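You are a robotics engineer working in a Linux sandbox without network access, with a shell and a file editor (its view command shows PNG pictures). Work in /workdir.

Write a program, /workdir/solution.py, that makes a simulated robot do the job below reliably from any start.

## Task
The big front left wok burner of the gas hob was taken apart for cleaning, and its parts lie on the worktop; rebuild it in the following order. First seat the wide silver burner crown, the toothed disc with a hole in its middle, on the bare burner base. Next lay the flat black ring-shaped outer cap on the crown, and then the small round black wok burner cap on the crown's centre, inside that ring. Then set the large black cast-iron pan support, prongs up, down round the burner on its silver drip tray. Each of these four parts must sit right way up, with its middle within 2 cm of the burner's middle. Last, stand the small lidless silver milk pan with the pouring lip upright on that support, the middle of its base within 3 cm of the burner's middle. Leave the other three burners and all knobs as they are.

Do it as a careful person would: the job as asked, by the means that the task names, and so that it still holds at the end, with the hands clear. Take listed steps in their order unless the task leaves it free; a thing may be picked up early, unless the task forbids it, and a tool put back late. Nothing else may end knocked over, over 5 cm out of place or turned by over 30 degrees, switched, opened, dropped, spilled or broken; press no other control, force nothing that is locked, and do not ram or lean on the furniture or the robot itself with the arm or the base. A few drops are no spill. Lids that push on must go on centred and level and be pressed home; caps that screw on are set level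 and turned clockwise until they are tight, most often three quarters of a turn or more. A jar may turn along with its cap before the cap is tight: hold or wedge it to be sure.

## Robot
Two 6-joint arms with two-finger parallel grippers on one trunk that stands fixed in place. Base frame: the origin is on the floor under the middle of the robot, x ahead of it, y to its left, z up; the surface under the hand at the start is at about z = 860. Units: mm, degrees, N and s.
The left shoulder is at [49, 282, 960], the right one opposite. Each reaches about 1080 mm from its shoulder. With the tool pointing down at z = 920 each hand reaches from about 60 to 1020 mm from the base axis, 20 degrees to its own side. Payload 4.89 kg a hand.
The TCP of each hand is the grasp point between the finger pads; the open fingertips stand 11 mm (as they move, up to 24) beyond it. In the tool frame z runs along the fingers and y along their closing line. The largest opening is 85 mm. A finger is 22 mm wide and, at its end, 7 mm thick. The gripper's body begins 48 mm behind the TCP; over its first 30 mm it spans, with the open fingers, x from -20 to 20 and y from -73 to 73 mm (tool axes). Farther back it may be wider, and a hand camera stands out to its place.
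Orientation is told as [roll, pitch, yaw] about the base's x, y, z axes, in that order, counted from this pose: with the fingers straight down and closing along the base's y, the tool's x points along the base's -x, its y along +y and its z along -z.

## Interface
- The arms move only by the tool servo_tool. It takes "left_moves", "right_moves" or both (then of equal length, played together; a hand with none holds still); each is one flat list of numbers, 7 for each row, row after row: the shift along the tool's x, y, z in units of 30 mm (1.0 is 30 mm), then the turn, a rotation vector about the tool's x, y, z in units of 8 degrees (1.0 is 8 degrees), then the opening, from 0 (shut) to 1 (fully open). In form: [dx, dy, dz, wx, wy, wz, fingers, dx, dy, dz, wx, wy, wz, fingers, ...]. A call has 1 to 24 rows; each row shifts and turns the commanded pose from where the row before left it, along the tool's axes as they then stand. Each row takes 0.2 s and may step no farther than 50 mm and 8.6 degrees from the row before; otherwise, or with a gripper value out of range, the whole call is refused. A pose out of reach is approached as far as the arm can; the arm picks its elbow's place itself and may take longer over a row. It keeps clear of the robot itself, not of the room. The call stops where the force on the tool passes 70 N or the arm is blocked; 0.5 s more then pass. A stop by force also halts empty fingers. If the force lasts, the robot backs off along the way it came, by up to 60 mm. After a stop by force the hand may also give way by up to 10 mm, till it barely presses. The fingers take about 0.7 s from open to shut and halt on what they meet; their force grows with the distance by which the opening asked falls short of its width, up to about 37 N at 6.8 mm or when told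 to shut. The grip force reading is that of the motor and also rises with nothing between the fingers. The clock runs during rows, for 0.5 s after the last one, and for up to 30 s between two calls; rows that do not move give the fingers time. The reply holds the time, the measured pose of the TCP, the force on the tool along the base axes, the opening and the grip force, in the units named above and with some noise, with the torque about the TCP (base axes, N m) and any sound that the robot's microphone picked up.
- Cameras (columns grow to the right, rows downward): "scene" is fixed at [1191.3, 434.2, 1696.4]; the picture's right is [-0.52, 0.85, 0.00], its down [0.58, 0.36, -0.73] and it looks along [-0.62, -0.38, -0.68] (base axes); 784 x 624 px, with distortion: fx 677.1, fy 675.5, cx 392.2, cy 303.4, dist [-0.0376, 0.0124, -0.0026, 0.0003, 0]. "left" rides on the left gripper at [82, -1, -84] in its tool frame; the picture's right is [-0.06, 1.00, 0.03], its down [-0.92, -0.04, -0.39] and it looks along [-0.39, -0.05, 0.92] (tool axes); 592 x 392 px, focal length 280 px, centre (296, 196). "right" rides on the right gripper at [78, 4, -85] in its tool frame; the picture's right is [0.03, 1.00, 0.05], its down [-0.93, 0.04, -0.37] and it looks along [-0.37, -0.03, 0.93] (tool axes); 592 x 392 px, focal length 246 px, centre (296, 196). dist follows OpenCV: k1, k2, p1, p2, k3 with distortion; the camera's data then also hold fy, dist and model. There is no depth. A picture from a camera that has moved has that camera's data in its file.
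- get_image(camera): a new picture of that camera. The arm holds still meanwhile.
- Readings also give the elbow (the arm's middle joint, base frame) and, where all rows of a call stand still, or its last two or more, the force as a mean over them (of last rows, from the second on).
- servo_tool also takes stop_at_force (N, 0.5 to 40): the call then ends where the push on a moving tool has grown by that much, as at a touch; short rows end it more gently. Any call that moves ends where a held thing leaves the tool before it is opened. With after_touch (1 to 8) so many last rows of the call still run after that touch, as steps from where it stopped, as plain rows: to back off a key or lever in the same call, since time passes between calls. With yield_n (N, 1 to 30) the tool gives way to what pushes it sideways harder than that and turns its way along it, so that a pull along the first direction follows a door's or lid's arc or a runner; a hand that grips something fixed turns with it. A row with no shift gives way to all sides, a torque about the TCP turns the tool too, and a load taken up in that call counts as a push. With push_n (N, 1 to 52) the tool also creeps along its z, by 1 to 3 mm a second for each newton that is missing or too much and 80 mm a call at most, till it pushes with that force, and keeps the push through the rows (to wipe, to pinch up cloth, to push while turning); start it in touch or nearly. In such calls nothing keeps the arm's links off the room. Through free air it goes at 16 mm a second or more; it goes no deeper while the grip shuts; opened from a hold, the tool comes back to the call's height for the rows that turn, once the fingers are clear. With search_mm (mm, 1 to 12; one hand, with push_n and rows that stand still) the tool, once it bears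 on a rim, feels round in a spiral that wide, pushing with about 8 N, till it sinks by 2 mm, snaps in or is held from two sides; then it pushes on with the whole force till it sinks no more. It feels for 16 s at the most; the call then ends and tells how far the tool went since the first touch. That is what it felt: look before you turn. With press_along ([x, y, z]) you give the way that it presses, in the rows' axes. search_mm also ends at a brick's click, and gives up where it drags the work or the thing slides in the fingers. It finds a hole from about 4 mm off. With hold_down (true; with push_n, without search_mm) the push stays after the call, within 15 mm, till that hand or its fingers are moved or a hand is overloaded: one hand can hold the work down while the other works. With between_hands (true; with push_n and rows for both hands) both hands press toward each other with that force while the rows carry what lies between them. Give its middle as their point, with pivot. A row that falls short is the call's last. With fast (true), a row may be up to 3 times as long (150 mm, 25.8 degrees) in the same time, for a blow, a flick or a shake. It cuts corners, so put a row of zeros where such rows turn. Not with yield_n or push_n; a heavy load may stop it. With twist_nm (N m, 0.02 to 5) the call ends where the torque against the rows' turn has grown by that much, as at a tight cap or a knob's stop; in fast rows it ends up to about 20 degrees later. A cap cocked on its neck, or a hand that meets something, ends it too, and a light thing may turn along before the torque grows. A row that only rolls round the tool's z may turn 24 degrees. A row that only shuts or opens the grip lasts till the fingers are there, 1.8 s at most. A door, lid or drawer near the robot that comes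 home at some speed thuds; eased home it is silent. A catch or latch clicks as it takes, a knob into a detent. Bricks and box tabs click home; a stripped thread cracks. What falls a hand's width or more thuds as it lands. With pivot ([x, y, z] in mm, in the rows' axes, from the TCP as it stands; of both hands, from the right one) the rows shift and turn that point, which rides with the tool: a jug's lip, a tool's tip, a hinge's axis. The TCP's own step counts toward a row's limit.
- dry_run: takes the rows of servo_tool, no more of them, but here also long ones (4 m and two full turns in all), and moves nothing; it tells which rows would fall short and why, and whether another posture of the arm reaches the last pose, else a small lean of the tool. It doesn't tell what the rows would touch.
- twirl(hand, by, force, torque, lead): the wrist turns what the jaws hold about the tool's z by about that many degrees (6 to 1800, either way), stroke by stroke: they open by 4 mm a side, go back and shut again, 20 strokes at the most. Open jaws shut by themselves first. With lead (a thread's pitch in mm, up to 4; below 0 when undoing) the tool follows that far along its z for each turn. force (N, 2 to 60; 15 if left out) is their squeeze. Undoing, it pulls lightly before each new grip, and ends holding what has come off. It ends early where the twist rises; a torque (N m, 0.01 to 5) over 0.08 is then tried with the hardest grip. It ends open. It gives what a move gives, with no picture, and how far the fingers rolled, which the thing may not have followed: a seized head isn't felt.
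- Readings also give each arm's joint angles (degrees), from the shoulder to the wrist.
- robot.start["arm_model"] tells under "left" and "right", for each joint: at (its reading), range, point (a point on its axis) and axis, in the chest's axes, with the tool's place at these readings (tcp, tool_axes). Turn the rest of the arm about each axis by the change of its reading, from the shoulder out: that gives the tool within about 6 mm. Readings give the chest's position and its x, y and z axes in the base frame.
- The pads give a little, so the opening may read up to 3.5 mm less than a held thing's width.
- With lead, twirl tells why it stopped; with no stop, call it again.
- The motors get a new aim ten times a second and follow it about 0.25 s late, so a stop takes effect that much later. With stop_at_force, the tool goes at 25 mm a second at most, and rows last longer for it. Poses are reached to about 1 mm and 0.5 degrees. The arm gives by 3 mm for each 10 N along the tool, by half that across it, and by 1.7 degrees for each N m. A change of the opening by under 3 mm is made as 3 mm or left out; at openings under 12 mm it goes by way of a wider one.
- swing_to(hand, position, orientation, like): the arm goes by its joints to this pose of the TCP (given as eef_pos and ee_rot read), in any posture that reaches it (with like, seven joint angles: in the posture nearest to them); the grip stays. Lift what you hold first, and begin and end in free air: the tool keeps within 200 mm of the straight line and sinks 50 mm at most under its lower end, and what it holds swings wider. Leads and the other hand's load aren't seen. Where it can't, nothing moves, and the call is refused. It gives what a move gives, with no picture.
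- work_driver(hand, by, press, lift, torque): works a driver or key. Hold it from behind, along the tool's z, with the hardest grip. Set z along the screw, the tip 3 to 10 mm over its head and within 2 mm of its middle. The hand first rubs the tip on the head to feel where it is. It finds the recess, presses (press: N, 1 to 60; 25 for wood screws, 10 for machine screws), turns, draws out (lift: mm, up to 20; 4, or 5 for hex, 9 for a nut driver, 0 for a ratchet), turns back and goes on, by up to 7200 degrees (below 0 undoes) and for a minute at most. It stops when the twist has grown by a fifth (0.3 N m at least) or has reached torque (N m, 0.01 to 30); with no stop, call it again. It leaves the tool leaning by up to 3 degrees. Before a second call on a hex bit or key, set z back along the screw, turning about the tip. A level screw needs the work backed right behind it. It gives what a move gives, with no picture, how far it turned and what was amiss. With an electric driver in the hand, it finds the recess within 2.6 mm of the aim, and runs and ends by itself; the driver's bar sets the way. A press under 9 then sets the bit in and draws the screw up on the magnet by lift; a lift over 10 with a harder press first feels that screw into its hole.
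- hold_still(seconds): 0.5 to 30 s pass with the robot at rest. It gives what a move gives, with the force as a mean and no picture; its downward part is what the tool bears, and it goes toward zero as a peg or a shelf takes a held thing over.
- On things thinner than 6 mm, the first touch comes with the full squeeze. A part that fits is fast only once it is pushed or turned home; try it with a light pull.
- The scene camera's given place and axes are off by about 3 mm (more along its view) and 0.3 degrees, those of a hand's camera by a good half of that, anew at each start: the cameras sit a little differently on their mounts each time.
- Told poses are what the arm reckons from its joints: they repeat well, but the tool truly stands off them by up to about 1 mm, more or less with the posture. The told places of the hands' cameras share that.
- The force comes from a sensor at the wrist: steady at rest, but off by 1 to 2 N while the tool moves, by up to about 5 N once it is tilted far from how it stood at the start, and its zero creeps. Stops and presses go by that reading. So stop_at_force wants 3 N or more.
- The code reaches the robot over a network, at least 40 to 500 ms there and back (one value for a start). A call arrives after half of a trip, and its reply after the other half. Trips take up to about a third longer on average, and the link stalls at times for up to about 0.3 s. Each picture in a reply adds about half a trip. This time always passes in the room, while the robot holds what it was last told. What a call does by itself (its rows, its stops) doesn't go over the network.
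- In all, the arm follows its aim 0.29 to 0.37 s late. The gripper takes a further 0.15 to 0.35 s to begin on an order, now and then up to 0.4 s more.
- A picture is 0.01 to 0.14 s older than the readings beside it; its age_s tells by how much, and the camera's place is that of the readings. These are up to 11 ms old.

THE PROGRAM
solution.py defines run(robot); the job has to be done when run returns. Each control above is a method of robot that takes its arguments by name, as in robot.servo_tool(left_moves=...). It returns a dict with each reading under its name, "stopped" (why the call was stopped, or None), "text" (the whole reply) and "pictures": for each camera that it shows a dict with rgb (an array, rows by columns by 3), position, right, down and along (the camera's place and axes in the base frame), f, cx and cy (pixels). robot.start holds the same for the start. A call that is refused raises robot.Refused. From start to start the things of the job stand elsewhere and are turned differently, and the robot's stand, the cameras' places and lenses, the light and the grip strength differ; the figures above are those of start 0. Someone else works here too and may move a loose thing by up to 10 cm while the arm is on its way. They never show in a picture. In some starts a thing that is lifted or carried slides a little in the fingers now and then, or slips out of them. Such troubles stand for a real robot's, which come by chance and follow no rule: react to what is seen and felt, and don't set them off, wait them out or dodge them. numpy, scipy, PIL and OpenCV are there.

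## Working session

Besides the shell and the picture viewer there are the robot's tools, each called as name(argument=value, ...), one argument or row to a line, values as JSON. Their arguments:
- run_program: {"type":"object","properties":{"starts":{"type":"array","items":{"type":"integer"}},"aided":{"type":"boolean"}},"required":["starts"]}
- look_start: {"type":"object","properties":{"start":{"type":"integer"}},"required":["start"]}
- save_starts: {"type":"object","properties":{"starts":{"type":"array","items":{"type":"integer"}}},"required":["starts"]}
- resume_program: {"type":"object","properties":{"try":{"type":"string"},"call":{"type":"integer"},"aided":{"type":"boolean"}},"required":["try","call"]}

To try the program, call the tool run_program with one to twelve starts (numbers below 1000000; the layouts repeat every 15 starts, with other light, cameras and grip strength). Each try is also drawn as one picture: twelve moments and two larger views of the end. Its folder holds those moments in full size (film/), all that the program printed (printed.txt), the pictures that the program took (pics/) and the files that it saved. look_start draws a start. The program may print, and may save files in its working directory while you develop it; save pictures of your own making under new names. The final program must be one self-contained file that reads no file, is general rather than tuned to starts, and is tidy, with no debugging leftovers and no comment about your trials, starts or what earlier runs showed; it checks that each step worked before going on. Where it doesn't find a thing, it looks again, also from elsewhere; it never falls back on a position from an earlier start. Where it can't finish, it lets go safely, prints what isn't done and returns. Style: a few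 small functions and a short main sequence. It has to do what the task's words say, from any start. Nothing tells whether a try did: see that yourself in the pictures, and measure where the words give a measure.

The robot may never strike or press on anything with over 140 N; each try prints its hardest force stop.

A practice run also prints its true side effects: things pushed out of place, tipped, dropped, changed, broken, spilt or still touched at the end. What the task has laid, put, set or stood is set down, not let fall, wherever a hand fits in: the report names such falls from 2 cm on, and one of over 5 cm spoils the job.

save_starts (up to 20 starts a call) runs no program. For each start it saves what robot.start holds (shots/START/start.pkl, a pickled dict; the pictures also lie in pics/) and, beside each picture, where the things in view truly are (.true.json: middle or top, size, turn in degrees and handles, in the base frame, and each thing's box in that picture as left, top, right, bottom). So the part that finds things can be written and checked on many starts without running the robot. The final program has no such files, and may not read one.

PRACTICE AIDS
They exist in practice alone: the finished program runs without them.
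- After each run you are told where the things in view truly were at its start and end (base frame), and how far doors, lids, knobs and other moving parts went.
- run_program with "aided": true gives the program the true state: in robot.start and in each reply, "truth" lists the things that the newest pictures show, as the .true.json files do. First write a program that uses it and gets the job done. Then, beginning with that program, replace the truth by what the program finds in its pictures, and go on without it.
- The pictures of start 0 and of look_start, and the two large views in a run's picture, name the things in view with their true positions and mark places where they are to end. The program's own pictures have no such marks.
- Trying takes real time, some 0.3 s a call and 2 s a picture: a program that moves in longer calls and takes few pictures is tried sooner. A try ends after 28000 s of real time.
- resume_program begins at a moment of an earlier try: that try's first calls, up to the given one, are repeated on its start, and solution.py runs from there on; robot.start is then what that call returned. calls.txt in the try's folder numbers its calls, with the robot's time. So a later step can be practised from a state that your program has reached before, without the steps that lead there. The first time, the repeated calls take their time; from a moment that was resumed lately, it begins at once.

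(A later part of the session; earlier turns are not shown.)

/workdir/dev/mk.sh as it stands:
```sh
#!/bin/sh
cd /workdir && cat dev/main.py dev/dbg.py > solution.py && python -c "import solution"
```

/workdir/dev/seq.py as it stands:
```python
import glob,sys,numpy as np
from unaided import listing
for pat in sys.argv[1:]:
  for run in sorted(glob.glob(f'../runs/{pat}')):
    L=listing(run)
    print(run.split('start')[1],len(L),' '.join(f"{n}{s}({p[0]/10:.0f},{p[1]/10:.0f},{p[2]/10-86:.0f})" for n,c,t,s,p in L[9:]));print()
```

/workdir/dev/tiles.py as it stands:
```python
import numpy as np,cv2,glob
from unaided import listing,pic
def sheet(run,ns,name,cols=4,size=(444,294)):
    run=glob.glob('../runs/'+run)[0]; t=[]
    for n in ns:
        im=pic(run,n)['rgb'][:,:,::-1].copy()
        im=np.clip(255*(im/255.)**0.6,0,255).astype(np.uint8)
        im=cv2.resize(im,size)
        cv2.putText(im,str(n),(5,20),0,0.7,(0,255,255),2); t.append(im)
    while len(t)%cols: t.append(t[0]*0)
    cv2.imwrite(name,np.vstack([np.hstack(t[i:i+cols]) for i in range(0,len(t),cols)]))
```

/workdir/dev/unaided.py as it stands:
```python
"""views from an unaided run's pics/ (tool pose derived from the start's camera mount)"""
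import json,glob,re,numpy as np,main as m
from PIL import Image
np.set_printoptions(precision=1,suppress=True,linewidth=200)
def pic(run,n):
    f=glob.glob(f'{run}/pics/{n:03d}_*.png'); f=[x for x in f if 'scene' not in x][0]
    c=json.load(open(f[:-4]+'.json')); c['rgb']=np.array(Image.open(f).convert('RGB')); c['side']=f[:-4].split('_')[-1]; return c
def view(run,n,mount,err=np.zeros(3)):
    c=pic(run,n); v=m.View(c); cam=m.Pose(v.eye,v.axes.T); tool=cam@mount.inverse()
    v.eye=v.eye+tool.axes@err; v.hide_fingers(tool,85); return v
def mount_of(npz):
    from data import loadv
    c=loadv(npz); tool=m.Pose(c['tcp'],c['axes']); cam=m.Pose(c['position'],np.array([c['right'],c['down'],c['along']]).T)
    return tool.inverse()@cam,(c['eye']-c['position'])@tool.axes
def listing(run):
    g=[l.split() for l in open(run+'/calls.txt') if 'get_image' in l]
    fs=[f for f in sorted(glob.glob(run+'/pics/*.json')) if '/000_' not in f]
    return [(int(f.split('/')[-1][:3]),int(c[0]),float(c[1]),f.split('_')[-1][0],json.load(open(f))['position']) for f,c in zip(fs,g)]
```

run_program(
  starts=[75000,75001,75002,75003,75004,75005,75006,75007],
)

```text
start 75000: the program ran to its end; ended at 635 s after 295 calls; force stops 0; side effects: none; picture: runs/057_start75000/film.png
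truly, at the start (base frame, mm): wok burner crown middle [454.0, 104.0, 874.0], turned 91.0 degrees; wok burner base top [876.0, 67.0, 930.0], turned -96.0 degrees; ring-shaped outer burner cap middle [581.0, -158.0, 862.0], turned 73.0 degrees; wok burner head top [454.0, 104.0, 880.0], turned 91.0 degrees; wok burner cap middle [418.0, -177.0, 864.0], turned 114.0 degrees; large pan support middle [540.0, 337.0, 888.0], turned -118.0 degrees; wok burner drip tray top [876.0, 67.0, 918.0], turned -96.0 degrees; milk pan middle [462.0, -460.0, 909.0], turned -84.0 degrees; wok burner top [540.0, 337.0, 915.0], turned -117.0 degrees; small burner knob middle [750.0, -267.0, 939.0], turned to 0.0 degrees (shut 0.0, open 180.0); back right burner knob middle [756.0, -206.0, 939.0], turned to 0.0 degrees (shut 0.0, open 180.0); small burner knob top middle [750.0, -267.0, 926.0], slid to -0.0 (shut 0.0, open 3.0); back right burner knob top middle [756.0, -206.0, 926.0], slid to -0.0 (shut 0.0, open 3.0); back left burner knob middle [763.0, -146.0, 939.0], turned to 0.0 degrees (shut 0.0, open 180.0); back left burner knob top middle [763.0, -146.0, 926.0], slid to -0.0 (shut 0.0, open 3.0); wok burner knob middle [769.0, -85.0, 939.0], turned to 0.0 degrees (shut 0.0, open 180.0)
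truly, at the end (base frame, mm): wok burner crown middle [875.0, 66.0, 944.0], turned 171.0 degrees; wok burner base top [876.0, 67.0, 930.0], turned -96.0 degrees; ring-shaped outer burner cap middle [875.0, 65.0, 950.0], turned 170.0 degrees; wok burner head top [875.0, 66.0, 950.0], turned 171.0 degrees; large pan support middle [876.0, 67.0, 946.0], turned -95.0 degrees; wok burner drip tray top [876.0, 67.0, 918.0], turned -96.0 degrees; milk pan middle [859.0, -6.0, 1023.0], turned -100.0 degrees; wok burner top [876.0, 67.0, 973.0], turned -94.0 degrees; sponge middle [534.0, 657.0, 876.0]; measuring jug middle [386.0, -892.0, 932.0], turned -154.0 degrees
truly, parts that move: small burner knob turns from 0 (shut) to 180 (open) degrees: 0 at the start, 0 to 0 on the way, 0 at the end; back right burner knob turns from 0 (shut) to 180 (open) degrees: 0 at the start, 0 to 0 on the way, 0 at the end; small burner knob top slides from 0 (shut) to 3 (open) mm: -0 at the start, -0 to -0 on the way, -0 at the end; back right burner knob top slides from 0 (shut) to 3 (open) mm: -0 at the start, -0 to -0 on the way, -0 at the end; back left burner knob turns from 0 (shut) to 180 (open) degrees: 0 at the start, 0 to 0 on the way, 0 at the end; back left burner knob top slides from 0 (shut) to 3 (open) mm: -0 at the start, -0 to -0 on the way, -0 at the end; wok burner knob turns from 0 (shut) to 180 (open) degrees: 0 at the start, 0 to 0 on the way, 0 at the end; wok burner knob top slides from 0 (shut) to 3 (open) mm: -0 at the start, -0 to -0 on the way, -0 at the end

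start 75001: the program ran to its end; ended at 300 s after 168 calls; force stops 0; side effects: none; picture: runs/057_start75001/film.png
truly, at the start (base frame, mm): wok burner crown middle [517.0, 194.0, 877.0], turned -91.0 degrees; wok burner base top [877.0, 282.0, 933.0], turned -84.0 degrees; ring-shaped outer burner cap middle [492.0, -33.0, 865.0], turned 78.0 degrees; wok burner head top [517.0, 194.0, 882.0], turned -91.0 degrees; wok burner cap middle [522.0, -175.0, 867.0], turned -102.0 degrees; large pan support middle [482.0, 418.0, 890.0], turned -152.0 degrees; wok burner drip tray top [877.0, 282.0, 921.0], turned -84.0 degrees; milk pan middle [667.0, -387.0, 912.0], turned -79.0 degrees; wok burner top [482.0, 418.0, 918.0], turned -151.0 degrees; battery middle [771.0, 457.0, 893.0], turned -99.0 degrees; battery middle [801.0, 531.0, 893.0], turned -92.0 degrees; battery drawer middle [790.0, 286.0, 879.0], slid to 0.0 (shut 0.0, open 82.0); wok burner knob middle [804.0, 112.0, 941.0], turned to 0.0 degrees (shut 0.0, open 180.0); wok burner knob top middle [804.0, 112.0, 929.0], slid to -0.0 (shut 0.0, open 3.0)
truly, at the end (base frame, mm): wok burner crown middle [876.0, 283.0, 947.0], turned -81.0 degrees; wok burner base top [877.0, 282.0, 933.0], turned -84.0 degrees; ring-shaped outer burner cap middle [877.0, 283.0, 952.0], turned 91.0 degrees; wok burner head top [876.0, 283.0, 952.0], turned -81.0 degrees; large pan support middle [877.0, 284.0, 948.0], turned -165.0 degrees; milk pan middle [837.0, 220.0, 1025.0], turned -120.0 degrees; wok burner top [877.0, 284.0, 976.0], turned -164.0 degrees; measuring jug middle [575.0, -631.0, 935.0], turned -126.0 degrees; sponge middle [410.0, 760.0, 879.0]
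truly, parts that move: battery drawer slides from 0 (shut) to 82 (open) mm: 0 at the start, 0 to 0 on the way, 0 at the end; wok burner knob turns from 0 (shut) to 180 (open) degrees: 0 at the start, 0 to 0 on the way, 0 at the end; wok burner knob top slides from 0 (shut) to 3 (open) mm: -0 at the start, -0 to -0 on the way, -0 at the end; small burner knob turns from 0 (shut) to 180 (open) degrees: 0 at the start, 0 to 0 on the way, 0 at the end; small burner knob top slides from 0 (shut) to 3 (open) mm: -0 at the start, -0 to -0 on the way, -0 at the end; back right burner knob turns from 0 (shut) to 180 (open) degrees: 0 at the start, 0 to 0 on the way, 0 at the end; back right burner knob top slides from 0 (shut) to 3 (open) mm: -0 at the start, -0 to -0 on the way, -0 at the end; back left burner knob turns from 0 (shut) to 180 (open) degrees: 0 at the start, 0 to 0 on the way, 0 at the end

start 75002: the program ran to its end; ended at 343 s after 186 calls; force stops 0; side effects: none; picture: runs/057_start75002/film.png
truly, at the start (base frame, mm): wok burner crown middle [623.0, 165.0, 867.0], turned 161.0 degrees; wok burner base top [881.0, 134.0, 923.0], turned -90.0 degrees; ring-shaped outer burner cap middle [522.0, -94.0, 855.0], turned 91.0 degrees; wok burner head top [623.0, 165.0, 872.0], turned 161.0 degrees; wok burner cap middle [641.0, -218.0, 857.0], turned -85.0 degrees; large pan support middle [494.0, 380.0, 880.0], turned -178.0 degrees; wok burner drip tray top [881.0, 134.0, 911.0], turned -90.0 degrees; milk pan middle [601.0, -557.0, 902.0], turned -98.0 degrees; wok burner top [494.0, 380.0, 908.0], turned -177.0 degrees; back right burner knob middle [793.0, -151.0, 932.0], turned to 0.0 degrees (shut 0.0, open 180.0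); small burner knob middle [793.0, -212.0, 932.0], turned to 0.0 degrees (shut 0.0, open 180.0); back left burner knob middle [792.0, -90.0, 932.0], turned to 0.0 degrees (shut 0.0, open 180.0); back right burner knob top middle [793.0, -151.0, 919.0], slid to -0.0 (shut 0.0, open 3.0); small burner knob top middle [793.0, -212.0, 919.0], slid to -0.0 (shut 0.0, open 3.0); back left burner knob top middle [792.0, -90.0, 919.0], slid to -0.0 (shut 0.0, open 3.0); wok burner knob middle [792.0, -29.0, 932.0], turned to 0.0 degrees (shut 0.0, open 180.0)
truly, at the end (base frame, mm): wok burner crown middle [880.0, 133.0, 937.0], turned -146.0 degrees; wok burner base top [881.0, 134.0, 923.0], turned -90.0 degrees; ring-shaped outer burner cap middle [880.0, 133.0, 942.0], turned -158.0 degrees; wok burner head top [880.0, 133.0, 942.0], turned -146.0 degrees; wok burner cap middle [880.0, 133.0, 947.0], turned -54.0 degrees; large pan support middle [882.0, 133.0, 938.0], turned -145.0 degrees; wok burner drip tray top [881.0, 134.0, 911.0], turned -90.0 degrees; milk pan middle [866.0, 61.0, 1015.0], turned -100.0 degrees; wok burner top [882.0, 133.0, 966.0], turned -144.0 degrees; measuring jug middle [471.0, -805.0, 925.0], turned -128.0 degrees
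truly, parts that move: back right burner knob turns from 0 (shut) to 180 (open) degrees: 0 at the start, 0 to 0 on the way, 0 at the end; small burner knob turns from 0 (shut) to 180 (open) degrees: 0 at the start, 0 to 0 on the way, 0 at the end; back left burner knob turns from 0 (shut) to 180 (open) degrees: 0 at the start, 0 to 0 on the way, 0 at the end; back right burner knob top slides from 0 (shut) to 3 (open) mm: -0 at the start, -0 to -0 on the way, -0 at the end; small burner knob top slides from 0 (shut) to 3 (open) mm: -0 at the start, -0 to -0 on the way, -0 at the end; back left burner knob top slides from 0 (shut) to 3 (open) mm: -0 at the start, -0 to -0 on the way, -0 at the end; wok burner knob turns from 0 (shut) to 180 (open) degrees: 0 at the start, 0 to 0 on the way, 0 at the end; battery drawer slides from 0 (shut) to 82 (open) mm: 0 at the start, 0 to 0 on the way, 0 at the end

start 75003: the program ran to its end; ended at 373 s after 202 calls; force stops 0; side effects: none; picture: runs/057_start75003/film.png
truly, at the start (base frame, mm): wok burner crown middle [591.0, 361.0, 871.0], turned -157.0 degrees; wok burner base top [853.0, 287.0, 927.0], turned -83.0 degrees; ring-shaped outer burner cap middle [621.0, 49.0, 859.0], turned -152.0 degrees; wok burner head top [591.0, 361.0, 877.0], turned -157.0 degrees; wok burner cap middle [439.0, 66.0, 861.0], turned 54.0 degrees; large pan support middle [512.0, 537.0, 885.0], turned 99.0 degrees; wok burner drip tray top [853.0, 287.0, 915.0], turned -83.0 degrees; milk pan middle [565.0, -426.0, 906.0], turned -70.0 degrees; wok burner top [512.0, 537.0, 912.0], turned 100.0 degrees; battery middle [734.0, 469.0, 888.0], turned -112.0 degrees; battery drawer middle [766.0,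 289.0, 873.0], slid to 0.0 (shut 0.0, open 82.0)
truly, at the end (base frame, mm): wok burner crown middle [853.0, 287.0, 941.0], turned -167.0 degrees; wok burner base top [853.0, 287.0, 927.0], turned -83.0 degrees; ring-shaped outer burner cap middle [853.0, 286.0, 946.0], turned -152.0 degrees; wok burner head top [853.0, 287.0, 947.0], turned -167.0 degrees; large pan support middle [853.0, 287.0, 943.0], turned 25.0 degrees; milk pan middle [813.0, 224.0, 1020.0], turned -119.0 degrees; wok burner top [853.0, 287.0, 970.0], turned 26.0 degrees; measuring jug middle [620.0, -738.0, 929.0], turned -60.0 degrees; sponge middle [410.0, 793.0, 873.0]
truly, parts that move: battery drawer slides from 0 (shut) to 82 (open) mm: 0 at the start, 0 to 0 on the way, 0 at the end; small burner knob turns from 0 (shut) to 180 (open) degrees: 0 at the start, 0 to 0 on the way, 0 at the end; small burner knob top slides from 0 (shut) to 3 (open) mm: -0 at the start, -0 to -0 on the way, -0 at the end; back right burner knob turns from 0 (shut) to 180 (open) degrees: 0 at the start, 0 to 0 on the way, 0 at the end; back right burner knob top slides from 0 (shut) to 3 (open) mm: -0 at the start, -0 to -0 on the way, -0 at the end; back left burner knob turns from 0 (shut) to 180 (open) degrees: 0 at the start, 0 to 0 on the way, 0 at the end; back left burner knob top slides from 0 (shut) to 3 (open) mm: -0 at the start, -0 to -0 on the way, -0 at the end; wok burner knob turns from 0 (shut) to 180 (open) degrees: 0 at the start, 0 to 0 on the way, 0 at the end

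start 75004: the program ran to its end; ended at 342 s after 166 calls; force stops 0; side effects: none; picture: runs/057_start75004/film.png
truly, at the start (base frame, mm): wok burner crown middle [517.0, 190.0, 876.0], turned -84.0 degrees; wok burner base top [855.0, 219.0, 931.0], turned -88.0 degrees; ring-shaped outer burner cap middle [573.0, 10.0, 864.0], turned 128.0 degrees; wok burner head top [517.0, 190.0, 881.0], turned -84.0 degrees; wok burner cap middle [439.0, -218.0, 866.0], turned 66.0 degrees; large pan support middle [563.0, 377.0, 889.0], turned -178.0 degrees; wok burner drip tray top [855.0, 219.0, 919.0], turned -88.0 degrees; milk pan middle [498.0, -467.0, 911.0], turned -71.0 degrees; wok burner top [563.0, 377.0, 917.0], turned -177.0 degrees; battery middle [777.0, 394.0, 892.0], turned -74.0 degrees; battery middle [733.0, 526.0, 892.0], turned -22.0 degrees; battery drawer middle [768.0, 229.0, 878.0], slid to 0.0 (shut 0.0, open 82.0); small burner knob middle [774.0, -129.0, 940.0], turned to 0.0 degrees (shut 0.0, open 180.0); wok burner knob middle [769.0, 54.0, 940.0], turned to 0.0 degrees (shut 0.0, open 180.0); back right burner knob middle [772.0, -68.0, 940.0], turned to 0.0 degrees (shut 0.0, open 180.0); wok burner knob top middle [769.0, 54.0, 927.0], slid to -0.0 (shut 0.0, open 3.0)
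truly, at the end (base frame, mm): wok burner crown middle [854.0, 220.0, 946.0], turned -112.0 degrees; wok burner base top [855.0, 219.0, 931.0], turned -88.0 degrees; ring-shaped outer burner cap middle [853.0, 219.0, 951.0], turned 98.0 degrees; wok burner head top [854.0, 220.0, 951.0], turned -112.0 degrees; large pan support middle [854.0, 218.0, 947.0], turned 155.0 degrees; milk pan middle [837.0, 146.0, 1024.0], turned -100.0 degrees; wok burner top [854.0, 218.0, 975.0], turned 156.0 degrees; measuring jug middle [508.0, -715.0, 934.0], turned -126.0 degrees; sponge middle [502.0, 758.0, 878.0]
truly, parts that move: battery drawer slides from 0 (shut) to 82 (open) mm: 0 at the start, 0 to 0 on the way, 0 at the end; small burner knob turns from 0 (shut) to 180 (open) degrees: 0 at the start, 0 to 0 on the way, 0 at the end; wok burner knob turns from 0 (shut) to 180 (open) degrees: 0 at the start, 0 to 0 on the way, 0 at the end; back right burner knob turns from 0 (shut) to 180 (open) degrees: 0 at the start, 0 to 0 on the way, 0 at the end; wok burner knob top slides from 0 (shut) to 3 (open) mm: -0 at the start, -0 to -0 on the way, -0 at the end; small burner knob top slides from 0 (shut) to 3 (open) mm: -0 at the start, -0 to -0 on the way, -0 at the end; back right burner knob top slides from 0 (shut) to 3 (open) mm: -0 at the start, -0 to -0 on the way, -0 at the end; back left burner knob turns from 0 (shut) to 180 (open) degrees: 0 at the start, 0 to 0 on the way, 0 at the end

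start 75005: the program ran to its end; ended at 360 s after 168 calls; force stops 0; side effects: none; picture: runs/057_start75005/film.png
truly, at the start (base frame, mm): wok burner crown middle [541.0, 110.0, 882.0], turned -30.0 degrees; wok burner base top [877.0, 96.0, 937.0], turned -93.0 degrees; ring-shaped outer burner cap middle [565.0, -89.0, 869.0], turned 75.0 degrees; wok burner head top [541.0, 110.0, 887.0], turned -30.0 degrees; wok burner cap middle [592.0, -283.0, 872.0], turned -67.0 degrees; large pan support middle [537.0, 311.0, 895.0], turned 2.0 degrees; wok burner drip tray top [877.0, 96.0, 925.0], turned -93.0 degrees; milk pan middle [457.0, -500.0, 917.0], turned -111.0 degrees; wok burner top [537.0, 311.0, 923.0], turned 3.0 degrees; small burner knob middle [770.0, -244.0, 946.0], turned to 0.0 degrees (shut 0.0, open 180.0); back right burner knob middle [773.0, -183.0, 946.0], turned to 0.0 degrees (shut 0.0, open 180.0); small burner knob top middle [770.0, -244.0, 933.0], slid to -0.0 (shut 0.0, open 3.0); back right burner knob top middle [773.0, -183.0, 933.0], slid to -0.0 (shut 0.0, open 3.0); back left burner knob middle [776.0, -122.0, 946.0], turned to 0.0 degrees (shut 0.0, open 180.0); back left burner knob top middle [776.0, -122.0, 933.0], slid to -0.0 (shut 0.0, open 3.0); battery middle [789.0, 301.0, 898.0], turned -143.0 degrees
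truly, at the end (base frame, mm): wok burner crown middle [877.0, 95.0, 952.0], turned 74.0 degrees; ring-shaped outer burner cap middle [876.0, 96.0, 957.0], turned 135.0 degrees; wok burner head top [877.0, 95.0, 957.0], turned 74.0 degrees; large pan support middle [878.0, 96.0, 953.0], turned -5.0 degrees; milk pan middle [861.0, 23.0, 1030.0], turned -99.0 degrees; wok burner top [878.0, 96.0, 981.0], turned -4.0 degrees; sponge middle [495.0, 621.0, 884.0]; measuring jug middle [455.0, -801.0, 940.0], turned -127.0 degrees
truly, parts that move: small burner knob turns from 0 (shut) to 180 (open) degrees: 0 at the start, 0 to 0 on the way, 0 at the end; back right burner knob turns from 0 (shut) to 180 (open) degrees: 0 at the start, 0 to 0 on the way, 0 at the end; small burner knob top slides from 0 (shut) to 3 (open) mm: -0 at the start, -0 to -0 on the way, -0 at the end; back right burner knob top slides from 0 (shut) to 3 (open) mm: -0 at the start, -0 to -0 on the way, -0 at the end; back left burner knob turns from 0 (shut) to 180 (open) degrees: 0 at the start, 0 to 0 on the way, 0 at the end; back left burner knob top slides from 0 (shut) to 3 (open) mm: -0 at the start, -0 to -0 on the way, -0 at the end; wok burner knob turns from 0 (shut) to 180 (open) degrees: 0 at the start, 0 to 0 on the way, 0 at the end; wok burner knob top slides from 0 (shut) to 3 (open) mm: -0 at the start, -0 to -0 on the way, -0 at the end

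start 75006: the program ran to its end; ended at 395 s after 168 calls; force stops 0; side effects: none; picture: runs/057_start75006/film.png
truly, at the start (base frame, mm): wok burner crown middle [511.0, 187.0, 878.0], turned -76.0 degrees; wok burner base top [882.0, 271.0, 934.0], turned -85.0 degrees; ring-shaped outer burner cap middle [518.0, -19.0, 866.0], turned 172.0 degrees; wok burner head top [511.0, 187.0, 883.0], turned -76.0 degrees; wok burner cap middle [500.0, -150.0, 868.0], turned -53.0 degrees; large pan support middle [492.0, 485.0, 891.0], turned 90.0 degrees; wok burner drip tray top [882.0, 271.0, 922.0], turned -85.0 degrees; milk pan middle [658.0, -273.0, 913.0], turned -83.0 degrees; wok burner top [492.0, 485.0, 919.0], turned 91.0 degrees; back right burner knob middle [816.0, -20.0, 943.0], turned to 0.0 degrees (shut 0.0, open 180.0); back left burner knob middle [811.0, 41.0, 943.0], turned to 0.0 degrees (shut 0.0, open 180.0); small burner knob middle [821.0, -80.0, 943.0], turned to 0.0 degrees (shut 0.0, open 180.0); back right burner knob top middle [816.0, -20.0, 930.0], slid to -0.0 (shut 0.0, open 3.0); back left burner knob top middle [811.0, 41.0, 930.0], slid to -0.0 (shut 0.0, open 3.0); small burner knob top middle [821.0, -80.0, 930.0], slid to -0.0 (shut 0.0, open 3.0); wok burner knob middle [806.0, 102.0, 943.0], turned to 0.0 degrees (shut 0.0, open 180.0)
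truly, at the end (base frame, mm): wok burner crown middle [881.0, 271.0, 948.0], turned -72.0 degrees; wok burner base top [882.0, 271.0, 934.0], turned -85.0 degrees; ring-shaped outer burner cap middle [881.0, 272.0, 953.0], turned -178.0 degrees; wok burner head top [881.0, 271.0, 953.0], turned -72.0 degrees; large pan support middle [882.0, 271.0, 949.0], turned 15.0 degrees; milk pan middle [840.0, 209.0, 1026.0], turned -120.0 degrees; wok burner top [882.0, 271.0, 977.0], turned 16.0 degrees; measuring jug middle [590.0, -764.0, 936.0], turned -27.0 degrees; sponge middle [470.0, 797.0, 880.0]
truly, parts that move: back right burner knob turns from 0 (shut) to 180 (open) degrees: 0 at the start, 0 to 0 on the way, 0 at the end; back left burner knob turns from 0 (shut) to 180 (open) degrees: 0 at the start, 0 to 0 on the way, 0 at the end; small burner knob turns from 0 (shut) to 180 (open) degrees: 0 at the start, 0 to 0 on the way, 0 at the end; back right burner knob top slides from 0 (shut) to 3 (open) mm: -0 at the start, -0 to -0 on the way, -0 at the end; back left burner knob top slides from 0 (shut) to 3 (open) mm: -0 at the start, -0 to -0 on the way, -0 at the end; small burner knob top slides from 0 (shut) to 3 (open) mm: -0 at the start, -0 to -0 on the way, -0 at the end; wok burner knob turns from 0 (shut) to 180 (open) degrees: 0 at the start, 0 to 0 on the way, 0 at the end; battery drawer slides from 0 (shut) to 82 (open) mm: 0 at the start, 0 to 0 on the way, 0 at the end

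start 75007: the program ran to its end; ended at 406 s after 205 calls; force stops 0; side effects: none; picture: runs/057_start75007/film.png
truly, at the start (base frame, mm): wok burner crown middle [480.0, 138.0, 870.0], turned 126.0 degrees; wok burner base top [867.0, 243.0, 926.0], turned -85.0 degrees; ring-shaped outer burner cap middle [495.0, -23.0, 858.0], turned -68.0 degrees; wok burner head top [480.0, 138.0, 875.0], turned 126.0 degrees; wok burner cap middle [553.0, -149.0, 860.0], turned 149.0 degrees; large pan support middle [559.0, 404.0, 884.0], turned 164.0 degrees; wok burner drip tray top [867.0, 243.0, 914.0], turned -85.0 degrees; milk pan middle [654.0, -437.0, 905.0], turned -70.0 degrees; wok burner top [559.0, 404.0, 912.0], turned 165.0 degrees; battery middle [765.0, 428.0, 886.0], turned -128.0 degrees; battery drawer middle [780.0, 248.0, 872.0], slid to 0.0 (shut 0.0, open 82.0); battery middle [765.0, 517.0, 886.0], turned -102.0 degrees; wok burner knob middle [791.0, 74.0, 935.0], turned to 0.0 degrees (shut 0.0, open 180.0); wok burner knob top middle [791.0, 74.0, 922.0], slid to -0.0 (shut 0.0, open 3.0); back right burner knob middle [801.0, -47.0, 935.0], turned to 0.0 degrees (shut 0.0, open 180.0); small burner knob middle [806.0, -108.0, 935.0], turned to 0.0 degrees (shut 0.0, open 180.0)
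truly, at the end (base frame, mm): wok burner crown middle [867.0, 244.0, 940.0], turned 131.0 degrees; wok burner base top [867.0, 243.0, 926.0], turned -85.0 degrees; ring-shaped outer burner cap middle [868.0, 244.0, 945.0], turned -37.0 degrees; wok burner head top [867.0, 244.0, 945.0], turned 131.0 degrees; large pan support middle [867.0, 243.0, 941.0], turned 135.0 degrees; milk pan middle [838.0, 175.0, 1018.0], turned -110.0 degrees; wok burner top [867.0, 243.0, 969.0], turned 136.0 degrees; sponge middle [497.0, 678.0, 872.0]; measuring jug middle [591.0, -749.0, 928.0], turned -119.0 degrees
truly, parts that move: battery drawer slides from 0 (shut) to 82 (open) mm: 0 at the start, 0 to 0 on the way, 0 at the end; wok burner knob turns from 0 (shut) to 180 (open) degrees: 0 at the start, 0 to 0 on the way, 0 at the end; wok burner knob top slides from 0 (shut) to 3 (open) mm: -0 at the start, -0 to -0 on the way, -0 at the end; back right burner knob turns from 0 (shut) to 180 (open) degrees: 0 at the start, 0 to 0 on the way, 0 at the end; small burner knob turns from 0 (shut) to 180 (open) degrees: 0 at the start, 0 to 0 on the way, 0 at the end; back right burner knob top slides from 0 (shut) to 3 (open) mm: -0 at the start, -0 to -0 on the way, -0 at the end; back left burner knob turns from 0 (shut) to 180 (open) degrees: 0 at the start, 0 to 0 on the way, 0 at the end; small burner knob top slides from 0 (shut) to 3 (open) mm: -0 at the start, -0 to -0 on the way, -0 at the end
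```

run_program(
  starts=[75008,75009,75010,75011,75012,75013,75014],
)

```text
start 75008: the program ran to its end; ended at 423 s after 205 calls; force stops 0; side effects: none; picture: runs/058_start75008/film.png
truly, at the start (base frame, mm): wok burner crown middle [464.0, 201.0, 874.0], turned 84.0 degrees; wok burner base top [884.0, 131.0, 930.0], turned -91.0 degrees; ring-shaped outer burner cap middle [616.0, 9.0, 862.0], turned 44.0 degrees; wok burner head top [464.0, 201.0, 880.0], turned 84.0 degrees; wok burner cap middle [654.0, -257.0, 865.0], turned 120.0 degrees; large pan support middle [547.0, 402.0, 888.0], turned 81.0 degrees; wok burner drip tray top [884.0, 131.0, 918.0], turned -91.0 degrees; milk pan middle [578.0, -489.0, 909.0], turned -74.0 degrees; wok burner top [547.0, 402.0, 915.0], turned 82.0 degrees; battery middle [779.0, 319.0, 891.0], turned -140.0 degrees; sponge middle [533.0, 598.0, 876.0]; battery middle [794.0, 417.0, 891.0], turned -118.0 degrees; battery drawer middle [798.0, 144.0, 876.0], slid to 0.0 (shut 0.0, open 82.0)
truly, at the end (base frame, mm): wok burner crown middle [883.0, 131.0, 944.0], turned 134.0 degrees; ring-shaped outer burner cap middle [882.0, 132.0, 950.0], turned -15.0 degrees; wok burner head top [883.0, 131.0, 950.0], turned 134.0 degrees; large pan support middle [885.0, 130.0, 946.0], turned -35.0 degrees; milk pan middle [867.0, 57.0, 1023.0], turned -100.0 degrees; wok burner top [885.0, 130.0, 973.0], turned -34.0 degrees; sponge middle [533.0, 598.0, 876.0]; measuring jug middle [488.0, -806.0, 933.0], turned -91.0 degrees
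truly, parts that move: battery drawer slides from 0 (shut) to 82 (open) mm: 0 at the start, 0 to 0 on the way, 0 at the end; back right burner knob turns from 0 (shut) to 180 (open) degrees: 0 at the start, 0 to 0 on the way, 0 at the end; small burner knob turns from 0 (shut) to 180 (open) degrees: 0 at the start, 0 to 0 on the way, 0 at the end; back left burner knob turns from 0 (shut) to 180 (open) degrees: 0 at the start, 0 to 0 on the way, -0 at the end; back right burner knob top slides from 0 (shut) to 3 (open) mm: -0 at the start, -0 to -0 on the way, -0 at the end; small burner knob top slides from 0 (shut) to 3 (open) mm: -0 at the start, -0 to -0 on the way, -0 at the end; back left burner knob top slides from 0 (shut) to 3 (open) mm: -0 at the start, -0 to -0 on the way, -0 at the end; wok burner knob turns from 0 (shut) to 180 (open) degrees: 0 at the start, 0 to 0 on the way, 0 at the end

start 75009: the program ran to its end; ended at 522 s after 285 calls; force stops 0; side effects: none; picture: runs/058_start75009/film.png
truly, at the start (base frame, mm): wok burner crown middle [574.0, 144.0, 865.0], turned -1.0 degrees; wok burner base top [904.0, 201.0, 920.0], turned -88.0 degrees; ring-shaped outer burner cap middle [635.0, -60.0, 852.0], turned -64.0 degrees; wok burner head top [574.0, 144.0, 870.0], turned -1.0 degrees; wok burner cap middle [501.0, -354.0, 855.0], turned -69.0 degrees; large pan support middle [507.0, 423.0, 878.0], turned 128.0 degrees; wok burner drip tray top [904.0, 201.0, 908.0], turned -88.0 degrees; milk pan middle [685.0, -491.0, 900.0], turned -75.0 degrees; wok burner top [507.0, 423.0, 906.0], turned 129.0 degrees; small burner knob middle [828.0, -147.0, 929.0], turned to 0.0 degrees (shut 0.0, open 180.0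); small burner knob top middle [828.0, -147.0, 916.0], slid to -0.0 (shut 0.0, open 3.0); back right burner knob middle [825.0, -86.0, 929.0], turned to 0.0 degrees (shut 0.0, open 180.0); back right burner knob top middle [825.0, -86.0, 916.0], slid to -0.0 (shut 0.0, open 3.0); back left burner knob middle [823.0, -25.0, 929.0], turned to 0.0 degrees (shut 0.0, open 180.0); back left burner knob top middle [823.0, -25.0, 916.0], slid to -0.0 (shut 0.0, open 3.0); battery middle [784.0, 432.0, 881.0], turned -69.0 degrees
truly, at the end (base frame, mm): wok burner crown middle [904.0, 200.0, 935.0], turned 57.0 degrees; wok burner base top [904.0, 201.0, 920.0], turned -88.0 degrees; ring-shaped outer burner cap middle [905.0, 201.0, 940.0], turned -14.0 degrees; wok burner head top [904.0, 200.0, 940.0], turned 57.0 degrees; wok burner cap middle [904.0, 201.0, 945.0], turned -5.0 degrees; large pan support middle [905.0, 201.0, 936.0], turned 65.0 degrees; wok burner drip tray top [904.0, 201.0, 908.0], turned -88.0 degrees; milk pan middle [875.0, 133.0, 1013.0], turned -110.0 degrees; wok burner top [905.0, 201.0, 964.0], turned 66.0 degrees; measuring jug middle [552.0, -715.0, 923.0], turned -142.0 degrees; sponge middle [513.0, 745.0, 867.0]
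truly, parts that move: small burner knob turns from 0 (shut) to 180 (open) degrees: 0 at the start, 0 to 0 on the way, 0 at the end; small burner knob top slides from 0 (shut) to 3 (open) mm: -0 at the start, -0 to -0 on the way, -0 at the end; back right burner knob turns from 0 (shut) to 180 (open) degrees: 0 at the start, 0 to 0 on the way, 0 at the end; back right burner knob top slides from 0 (shut) to 3 (open) mm: -0 at the start, -0 to -0 on the way, -0 at the end; back left burner knob turns from 0 (shut) to 180 (open) degrees: 0 at the start, 0 to 0 on the way, 0 at the end; back left burner knob top slides from 0 (shut) to 3 (open) mm: -0 at the start, -0 to -0 on the way, -0 at the end; wok burner knob turns from 0 (shut) to 180 (open) degrees: 0 at the start, 0 to 0 on the way, 0 at the end; battery drawer slides from 0 (shut) to 82 (open) mm: 0 at the start, 0 to 0 on the way, 0 at the end

start 75010: the program ran to its end; ended at 316 s after 167 calls; force stops 0; side effects: none; picture: runs/058_start75010/film.png
truly, at the start (base frame, mm): wok burner crown middle [577.0, 17.0, 879.0], turned 112.0 degrees; wok burner base top [909.0, 54.0, 935.0], turned -95.0 degrees; ring-shaped outer burner cap middle [584.0, -138.0, 867.0], turned 96.0 degrees; wok burner head top [577.0, 17.0, 885.0], turned 112.0 degrees; wok burner cap middle [469.0, -322.0, 869.0], turned -156.0 degrees; large pan support middle [658.0, 369.0, 893.0], turned -10.0 degrees; wok burner drip tray top [909.0, 54.0, 923.0], turned -95.0 degrees; milk pan middle [597.0, -529.0, 914.0], turned -80.0 degrees; wok burner top [658.0, 369.0, 920.0], turned -9.0 degrees; battery middle [827.0, 274.0, 896.0], turned -133.0 degrees; battery drawer middle [824.0, 74.0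, 881.0], slid to 0.0 (shut 0.0, open 82.0); wok burner knob middle [804.0, -100.0, 944.0], turned to 0.0 degrees (shut 0.0, open 180.0); wok burner knob top middle [804.0, -100.0, 931.0], slid to -0.0 (shut 0.0, open 3.0)
truly, at the end (base frame, mm): wok burner crown middle [908.0, 53.0, 949.0], turned 139.0 degrees; wok burner base top [909.0, 54.0, 935.0], turned -95.0 degrees; ring-shaped outer burner cap middle [909.0, 53.0, 954.0], turned 146.0 degrees; wok burner head top [908.0, 53.0, 955.0], turned 139.0 degrees; large pan support middle [910.0, 54.0, 951.0], turned -35.0 degrees; wok burner drip tray top [909.0, 54.0, 923.0], turned -95.0 degrees; milk pan middle [893.0, -18.0, 1028.0], turned -100.0 degrees; wok burner top [910.0, 54.0, 978.0], turned -34.0 degrees; sponge middle [643.0, 600.0, 881.0]
truly, parts that move: battery drawer slides from 0 (shut) to 82 (open) mm: 0 at the start, 0 to 0 on the way, 0 at the end; wok burner knob turns from 0 (shut) to 180 (open) degrees: 0 at the start, 0 to 0 on the way, 0 at the end; wok burner knob top slides from 0 (shut) to 3 (open) mm: -0 at the start, -0 to -0 on the way, -0 at the end; small burner knob turns from 0 (shut) to 180 (open) degrees: 0 at the start, 0 to 0 on the way, 0 at the end; small burner knob top slides from 0 (shut) to 3 (open) mm: -0 at the start, -0 to -0 on the way, -0 at the end; back right burner knob turns from 0 (shut) to 180 (open) degrees: 0 at the start, 0 to 0 on the way, 0 at the end; back left burner knob turns from 0 (shut) to 180 (open) degrees: 0 at the start, 0 to 0 on the way, 0 at the end; back right burner knob top slides from 0 (shut) to 3 (open) mm: -0 at the start, -0 to -0 on the way, -0 at the end

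start 75011: the program ran to its end; ended at 378 s after 207 calls; force stops 0; side effects: none; picture: runs/058_start75011/film.png
truly, at the start (base frame, mm): wok burner crown middle [602.0, 171.0, 869.0], turned 128.0 degrees; wok burner base top [875.0, 212.0, 925.0], turned -87.0 degrees; ring-shaped outer burner cap middle [496.0, -46.0, 857.0], turned 67.0 degrees; wok burner head top [602.0, 171.0, 874.0], turned 128.0 degrees; wok burner cap middle [542.0, -241.0, 859.0], turned -121.0 degrees; large pan support middle [554.0, 439.0, 882.0], turned -113.0 degrees; wok burner drip tray top [875.0, 212.0, 913.0], turned -87.0 degrees; milk pan middle [557.0, -472.0, 904.0], turned -105.0 degrees; wok burner top [554.0, 439.0, 910.0], turned -112.0 degrees; battery middle [821.0, 399.0, 885.0], turned -91.0 degrees; battery drawer middle [788.0, 220.0, 871.0], slid to 0.0 (shut 0.0, open 82.0); battery middle [826.0, 466.0, 885.0], turned -53.0 degrees; wok burner knob middle [793.0, 45.0, 933.0], turned to 0.0 degrees (shut 0.0, open 180.0); wok burner knob top middle [793.0, 45.0, 921.0], slid to -0.0 (shut 0.0, open 3.0); small burner knob middle [803.0, -137.0, 933.0], turned to 0.0 degrees (shut 0.0, open 180.0); back right burner knob middle [800.0, -76.0, 933.0], turned to 0.0 degrees (shut 0.0, open 180.0)
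truly, at the end (base frame, mm): wok burner crown middle [875.0, 213.0, 939.0], turned 131.0 degrees; ring-shaped outer burner cap middle [874.0, 213.0, 944.0], turned 97.0 degrees; wok burner head top [875.0, 213.0, 944.0], turned 131.0 degrees; large pan support middle [875.0, 212.0, 940.0], turned -135.0 degrees; milk pan middle [847.0, 143.0, 1017.0], turned -110.0 degrees; wok burner top [875.0, 212.0, 968.0], turned -134.0 degrees; sponge middle [457.0, 749.0, 871.0]; measuring jug middle [595.0, -774.0, 927.0], turned -72.0 degrees
truly, parts that move: battery drawer slides from 0 (shut) to 82 (open) mm: 0 at the start, 0 to 0 on the way, 0 at the end; wok burner knob turns from 0 (shut) to 180 (open) degrees: 0 at the start, 0 to 0 on the way, 0 at the end; wok burner knob top slides from 0 (shut) to 3 (open) mm: -0 at the start, -0 to -0 on the way, -0 at the end; small burner knob turns from 0 (shut) to 180 (open) degrees: 0 at the start, 0 to 0 on the way, 0 at the end; back right burner knob turns from 0 (shut) to 180 (open) degrees: 0 at the start, 0 to 0 on the way, 0 at the end; small burner knob top slides from 0 (shut) to 3 (open) mm: -0 at the start, -0 to -0 on the way, -0 at the end; back right burner knob top slides from 0 (shut) to 3 (open) mm: -0 at the start, -0 to -0 on the way, -0 at the end; back left burner knob turns from 0 (shut) to 180 (open) degrees: 0 at the start, 0 to 0 on the way, 0 at the end

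start 75012: the program ran to its end; ended at 355 s after 178 calls; force stops 0; side effects: none; picture: runs/058_start75012/film.png
truly, at the start (base frame, mm): wok burner crown middle [536.0, 142.0, 871.0], turned 0.0 degrees; wok burner base top [935.0, 165.0, 926.0], turned -93.0 degrees; ring-shaped outer burner cap middle [638.0, -19.0, 858.0], turned -87.0 degrees; wok burner head top [536.0, 142.0, 876.0], turned 0.0 degrees; wok burner cap middle [553.0, -152.0, 861.0], turned 62.0 degrees; large pan support middle [599.0, 350.0, 884.0], turned 161.0 degrees; wok burner drip tray top [935.0, 165.0, 914.0], turned -93.0 degrees; milk pan middle [552.0, -410.0, 906.0], turned -85.0 degrees; wok burner top [599.0, 350.0, 912.0], turned 162.0 degrees; small burner knob middle [829.0, -175.0, 935.0], turned to 0.0 degrees (shut 0.0, open 180.0); small burner knob top middle [829.0, -175.0, 922.0], slid to -0.0 (shut 0.0, open 3.0); back right burner knob middle [832.0, -114.0, 935.0], turned to 0.0 degrees (shut 0.0, open 180.0); back right burner knob top middle [832.0, -114.0, 922.0], slid to -0.0 (shut 0.0, open 3.0); back left burner knob middle [835.0, -53.0, 935.0], turned to 0.0 degrees (shut 0.0, open 180.0); back left burner knob top middle [835.0, -53.0, 922.0], slid to -0.0 (shut 0.0, open 3.0); wok burner knob middle [838.0, 7.0, 935.0], turned to 0.0 degrees (shut 0.0, open 180.0)
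truly, at the end (base frame, mm): wok burner crown middle [935.0, 166.0, 941.0], turned 38.0 degrees; ring-shaped outer burner cap middle [935.0, 166.0, 946.0], turned -158.0 degrees; wok burner head top [935.0, 166.0, 946.0], turned 38.0 degrees; large pan support middle [936.0, 167.0, 942.0], turned -145.0 degrees; milk pan middle [896.0, 105.0, 1019.0], turned -120.0 degrees; wok burner top [936.0, 167.0, 970.0], turned -144.0 degrees; measuring jug middle [505.0, -784.0, 929.0], turned -98.0 degrees
truly, parts that move: small burner knob turns from 0 (shut) to 180 (open) degrees: 0 at the start, 0 to 0 on the way, 0 at the end; small burner knob top slides from 0 (shut) to 3 (open) mm: -0 at the start, -0 to -0 on the way, -0 at the end; back right burner knob turns from 0 (shut) to 180 (open) degrees: 0 at the start, 0 to 0 on the way, 0 at the end; back right burner knob top slides from 0 (shut) to 3 (open) mm: -0 at the start, -0 to -0 on the way, -0 at the end; back left burner knob turns from 0 (shut) to 180 (open) degrees: 0 at the start, 0 to 0 on the way, 0 at the end; back left burner knob top slides from 0 (shut) to 3 (open) mm: -0 at the start, -0 to -0 on the way, -0 at the end; wok burner knob turns from 0 (shut) to 180 (open) degrees: 0 at the start, 0 to 0 on the way, 0 at the end; battery drawer slides from 0 (shut) to 82 (open) mm: 0 at the start, 0 to 0 on the way, 0 at the end

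start 75013: the program ran to its end; ended at 325 s after 168 calls; force stops 0; side effects: none; picture: runs/058_start75013/film.png
truly, at the start (base frame, mm): wok burner crown middle [629.0, 145.0, 864.0], turned 176.0 degrees; wok burner base top [909.0, 206.0, 920.0], turned -86.0 degrees; ring-shaped outer burner cap middle [650.0, -151.0, 852.0], turned -9.0 degrees; wok burner head top [629.0, 145.0, 870.0], turned 176.0 degrees; wok burner cap middle [500.0, -275.0, 854.0], turned -154.0 degrees; large pan support middle [582.0, 404.0, 878.0], turned 72.0 degrees; wok burner drip tray top [909.0, 206.0, 908.0], turned -86.0 degrees; milk pan middle [559.0, -506.0, 899.0], turned -86.0 degrees; wok burner top [582.0, 404.0, 905.0], turned 73.0 degrees; small burner knob middle [845.0, -145.0, 929.0], turned to 0.0 degrees (shut 0.0, open 180.0); back right burner knob middle [840.0, -84.0, 929.0], turned to 0.0 degrees (shut 0.0, open 180.0); small burner knob top middle [845.0, -145.0, 916.0], slid to -0.0 (shut 0.0, open 3.0); back right burner knob top middle [840.0, -84.0, 916.0], slid to -0.0 (shut 0.0, open 3.0); back left burner knob middle [836.0, -23.0, 929.0], turned to 0.0 degrees (shut 0.0, open 180.0); back left burner knob top middle [836.0, -23.0, 916.0], slid to -0.0 (shut 0.0, open 3.0); wok burner knob middle [831.0, 37.0, 929.0], turned to 0.0 degrees (shut 0.0, open 180.0)
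truly, at the end (base frame, mm): wok burner base top [909.0, 206.0, 920.0], turned -86.0 degrees; ring-shaped outer burner cap middle [910.0, 205.0, 940.0], turned -25.0 degrees; wok burner head top [909.0, 205.0, 940.0], turned -111.0 degrees; large pan support middle [909.0, 205.0, 936.0], turned 75.0 degrees; milk pan middle [868.0, 142.0, 1013.0], turned -120.0 degrees; wok burner top [909.0, 205.0, 963.0], turned 76.0 degrees; sponge middle [484.0, 649.0, 866.0]; measuring jug middle [609.0, -783.0, 922.0], turned -119.0 degrees
truly, parts that move: small burner knob turns from 0 (shut) to 180 (open) degrees: 0 at the start, 0 to 0 on the way, 0 at the end; back right burner knob turns from 0 (shut) to 180 (open) degrees: 0 at the start, 0 to 0 on the way, 0 at the end; small burner knob top slides from 0 (shut) to 3 (open) mm: -0 at the start, -0 to -0 on the way, -0 at the end; back right burner knob top slides from 0 (shut) to 3 (open) mm: -0 at the start, -0 to -0 on the way, -0 at the end; back left burner knob turns from 0 (shut) to 180 (open) degrees: 0 at the start, 0 to 0 on the way, 0 at the end; back left burner knob top slides from 0 (shut) to 3 (open) mm: -0 at the start, -0 to -0 on the way, -0 at the end; wok burner knob turns from 0 (shut) to 180 (open) degrees: 0 at the start, 0 to 0 on the way, 0 at the end; battery drawer slides from 0 (shut) to 82 (open) mm: 0 at the start, 0 to 0 on the way, 0 at the end

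start 75014: the program ran to its end; ended at 1075 s after 623 calls; force stops 0; side effects: none; picture: runs/058_start75014/film.png
truly, at the start (base frame, mm): wok burner crown middle [541.0, 119.0, 882.0], turned -130.0 degrees; wok burner base top [848.0, 219.0, 937.0], turned -84.0 degrees; ring-shaped outer burner cap middle [595.0, -33.0, 869.0], turned 96.0 degrees; wok burner head top [541.0, 119.0, 887.0], turned -130.0 degrees; wok burner cap middle [673.0, -260.0, 872.0], turned -5.0 degrees; large pan support middle [476.0, 413.0, 895.0], turned 135.0 degrees; wok burner drip tray top [848.0, 219.0, 925.0], turned -84.0 degrees; milk pan middle [523.0, -441.0, 917.0], turned -95.0 degrees; wok burner top [476.0, 413.0, 923.0], turned 136.0 degrees; back right burner knob middle [786.0, -73.0, 946.0], turned to 0.0 degrees (shut 0.0, open 180.0); small burner knob middle [792.0, -134.0, 946.0], turned to 0.0 degrees (shut 0.0, open 180.0); back left burner knob middle [780.0, -12.0, 946.0], turned to 0.0 degrees (shut 0.0, open 180.0); back right burner knob top middle [786.0, -73.0, 933.0], slid to -0.0 (shut 0.0, open 3.0); small burner knob top middle [792.0, -134.0, 933.0], slid to -0.0 (shut 0.0, open 3.0); back left burner knob top middle [780.0, -12.0, 933.0], slid to -0.0 (shut 0.0, open 3.0); wok burner knob middle [774.0, 48.0, 946.0], turned to 0.0 degrees (shut 0.0, open 180.0)
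truly, at the end (base frame, mm): wok burner crown middle [847.0, 218.0, 952.0], turned -108.0 degrees; wok burner base top [848.0, 219.0, 937.0], turned -84.0 degrees; ring-shaped outer burner cap middle [847.0, 218.0, 957.0], turned 160.0 degrees; wok burner head top [847.0, 218.0, 957.0], turned -108.0 degrees; wok burner cap middle [847.0, 219.0, 962.0], turned -175.0 degrees; large pan support middle [560.0, 290.0, 898.0], turned -122.0 degrees; wok burner drip tray top [848.0, 219.0, 925.0], turned -84.0 degrees; milk pan middle [523.0, -441.0, 917.0], turned -95.0 degrees; wok burner top [559.0, 290.0, 925.0], turned -121.0 degrees; sponge middle [442.0, 631.0, 884.0]; measuring jug middle [584.0, -818.0, 940.0], turned -60.0 degrees
truly, parts that move: back right burner knob turns from 0 (shut) to 180 (open) degrees: 0 at the start, 0 to 0 on the way, 0 at the end; small burner knob turns from 0 (shut) to 180 (open) degrees: 0 at the start, 0 to 0 on the way, 0 at the end; back left burner knob turns from 0 (shut) to 180 (open) degrees: 0 at the start, 0 to 0 on the way, -0 at the end; back right burner knob top slides from 0 (shut) to 3 (open) mm: -0 at the start, -0 to -0 on the way, -0 at the end; small burner knob top slides from 0 (shut) to 3 (open) mm: -0 at the start, -0 to -0 on the way, -0 at the end; back left burner knob top slides from 0 (shut) to 3 (open) mm: -0 at the start, -0 to -0 on the way, -0 at the end; wok burner knob turns from 0 (shut) to 180 (open) degrees: 0 at the start, 0 to 0 on the way, 0 at the end; battery drawer slides from 0 (shut) to 82 (open) mm: 0 at the start, 0 to 0 on the way, 0 at the end
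Stopped: the pan support could not be seated. Not in place: pan support, milk pan
```

```bash
cd /workdir/dev; python seq.py '058_start75014' | sed 's/ [0-9]*[lr]([0-9]*,-*[0-9]*,4[2-5])/./g'
```

```text
75014 162 28l(48,17,25) 30l(48,6,25) 34l(48,18,20) 40l(48,18,12) 48l(76,25,24) 58l(80,26,25) 60l(80,18,25) 64r(53,2,24) 67r(53,-9,24) 73l(55,5,19) 80l(55,5,12) 88l(75,22,23) 97l(81,25,25) 99l(80,18,25) 103r(61,-21,24) 105r(61,-32,24) 110l(73,-24,20) 116l(73,-24,13) 122l(79,18,24) 131l(81,25,25) 134l(80,18,25) 136l(40,48,30) 138l(40,34,31) 142l(39,33,23) 147l(39,33,16) 155l(40,48,31) 157l(40,34,31)....... 178l(43,45,31) 180l(43,31,31) 182l(81,25,25) 184l(80,18,25) 188l(41,33,23) 193l(41,33,15) 202l(43,45,31) 204l(43,31,31)....... 224l(48,37,31) 226l(48,23,31) 228l(81,25,25) 230l(80,18,25) 234l(45,30,23) 239l(45,30,16) 248l(48,37,31) 250l(48,23,31) 253l(46,32,23) 259l(46,32,16) 267l(49,36,31) 269l(49,22,31) 272l(53,18,23) 278l(53,18,16) 284l(49,36,31) 286l(49,22,31) 290l(46,32,23) 295l(45,32,16) 303l(49,36,31) 306l(49,22,31) 309l(53,19,23) 314l(53,19,16) 322l(49,36,31) 324l(49,22,31) 327l(46,25,23) 332l(46,26,16) 338l(49,38,31) 341l(49,24,31) 344l(46,26,23) 349l(46,26,16) 356l(49,38,31) 358l(49,24,31) 362l(45,29,23) 367l(45,29,16) 373l(49,38,31) 375l(49,24,31) 379l(45,29,23) 384l(45,29,15) 391l(49,38,31) 393l(49,24,31) 396l(44,30,23) 402l(44,30,16) 410l(48,38,31) 412l(48,24,31) 415l(53,19,23) 421l(53,19,16) 428l(49,36,31) 430l(49,23,31) 433l(46,36,23) 438l(46,36,16) 447l(48,38,31) 449l(48,24,31) 452l(53,19,23) 457l(53,19,16) 466l(49,36,31) 468l(49,23,31) 471l(44,30,23) 476l(44,30,15) 482l(47,37,31) 484l(47,23,31) 487l(44,30,23) 493l(44,30,15) 500l(47,37,31) 502l(47,23,31) 505l(46,32,23) 510l(46,32,16) 519l(49,36,31) 521l(49,22,31) 524l(53,18,23) 529l(53,18,16) 536l(49,35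,31) 538l(49,22,31) 541l(47,24,23) 547l(47,24,16) 554l(49,38,31) 556l(48,24,31) 559l(45,28,23) 564l(45,28,16) 571l(49,38,31) 573l(49,24,31) 577l(52,42,23) 582l(52,42,16) 589l(49,38,31) 591l(49,25,31) 594l(47,23,23) 599l(47,23,16) 607l(48,36,31) 609l(48,22,31) 612l(52,41,23) 617l(52,41,16) 624l(48,37,31) 626l(48,23,31) 629l(47,35,23) 634l(47,35,16) 642l(48,35,31) 644l(49,21,31) 647l(50,18,23) 652l(50,18,16) 658l(48,34,31) 660l(48,21,31) 663l(50,19,23) 668l(50,19,16) 676l(49,35,31) 678l(49,21,31)
```

save_starts(
  starts=[75014],
)

```text
shots/75014: start.pkl, pics/000_scene.true.json, pics/000_right.true.json, pics/000_left.true.json
```

```bash
cd /workdir/dev && python -c "
from tiles import *
sheet('058_start75014',[147,155,193,239,278,284],'/tmp/a.png',3)
print([(n,c,t) for n,c,t,*_ in listing('../runs/058_start75014') if 130<n<160])"; sed -n 112,126p ../runs/058_start75014/calls.txt; sh mk.sh
```

```text
[(131, 106, 211.9), (134, 108, 213.8), (136, 110, 218.8), (138, 112, 221.1), (142, 115, 225.5), (147, 120, 235.6), (155, 127, 246.6), (157, 129, 249.0)]
112 221.1 s get_image
113 224.0 s servo_tool
114 225.3 s servo_tool
115 225.5 s get_image
116 228.8 s servo_tool
117 231.1 s servo_tool
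118 233.6 s servo_tool
119 235.3 s servo_tool
120 235.6 s get_image
121 237.7 s servo_tool
122 239.1 s servo_tool
123 240.7 s servo_tool
124 242.6 s servo_tool
125 244.1 s servo_tool
126 246.4 s servo_tool
```

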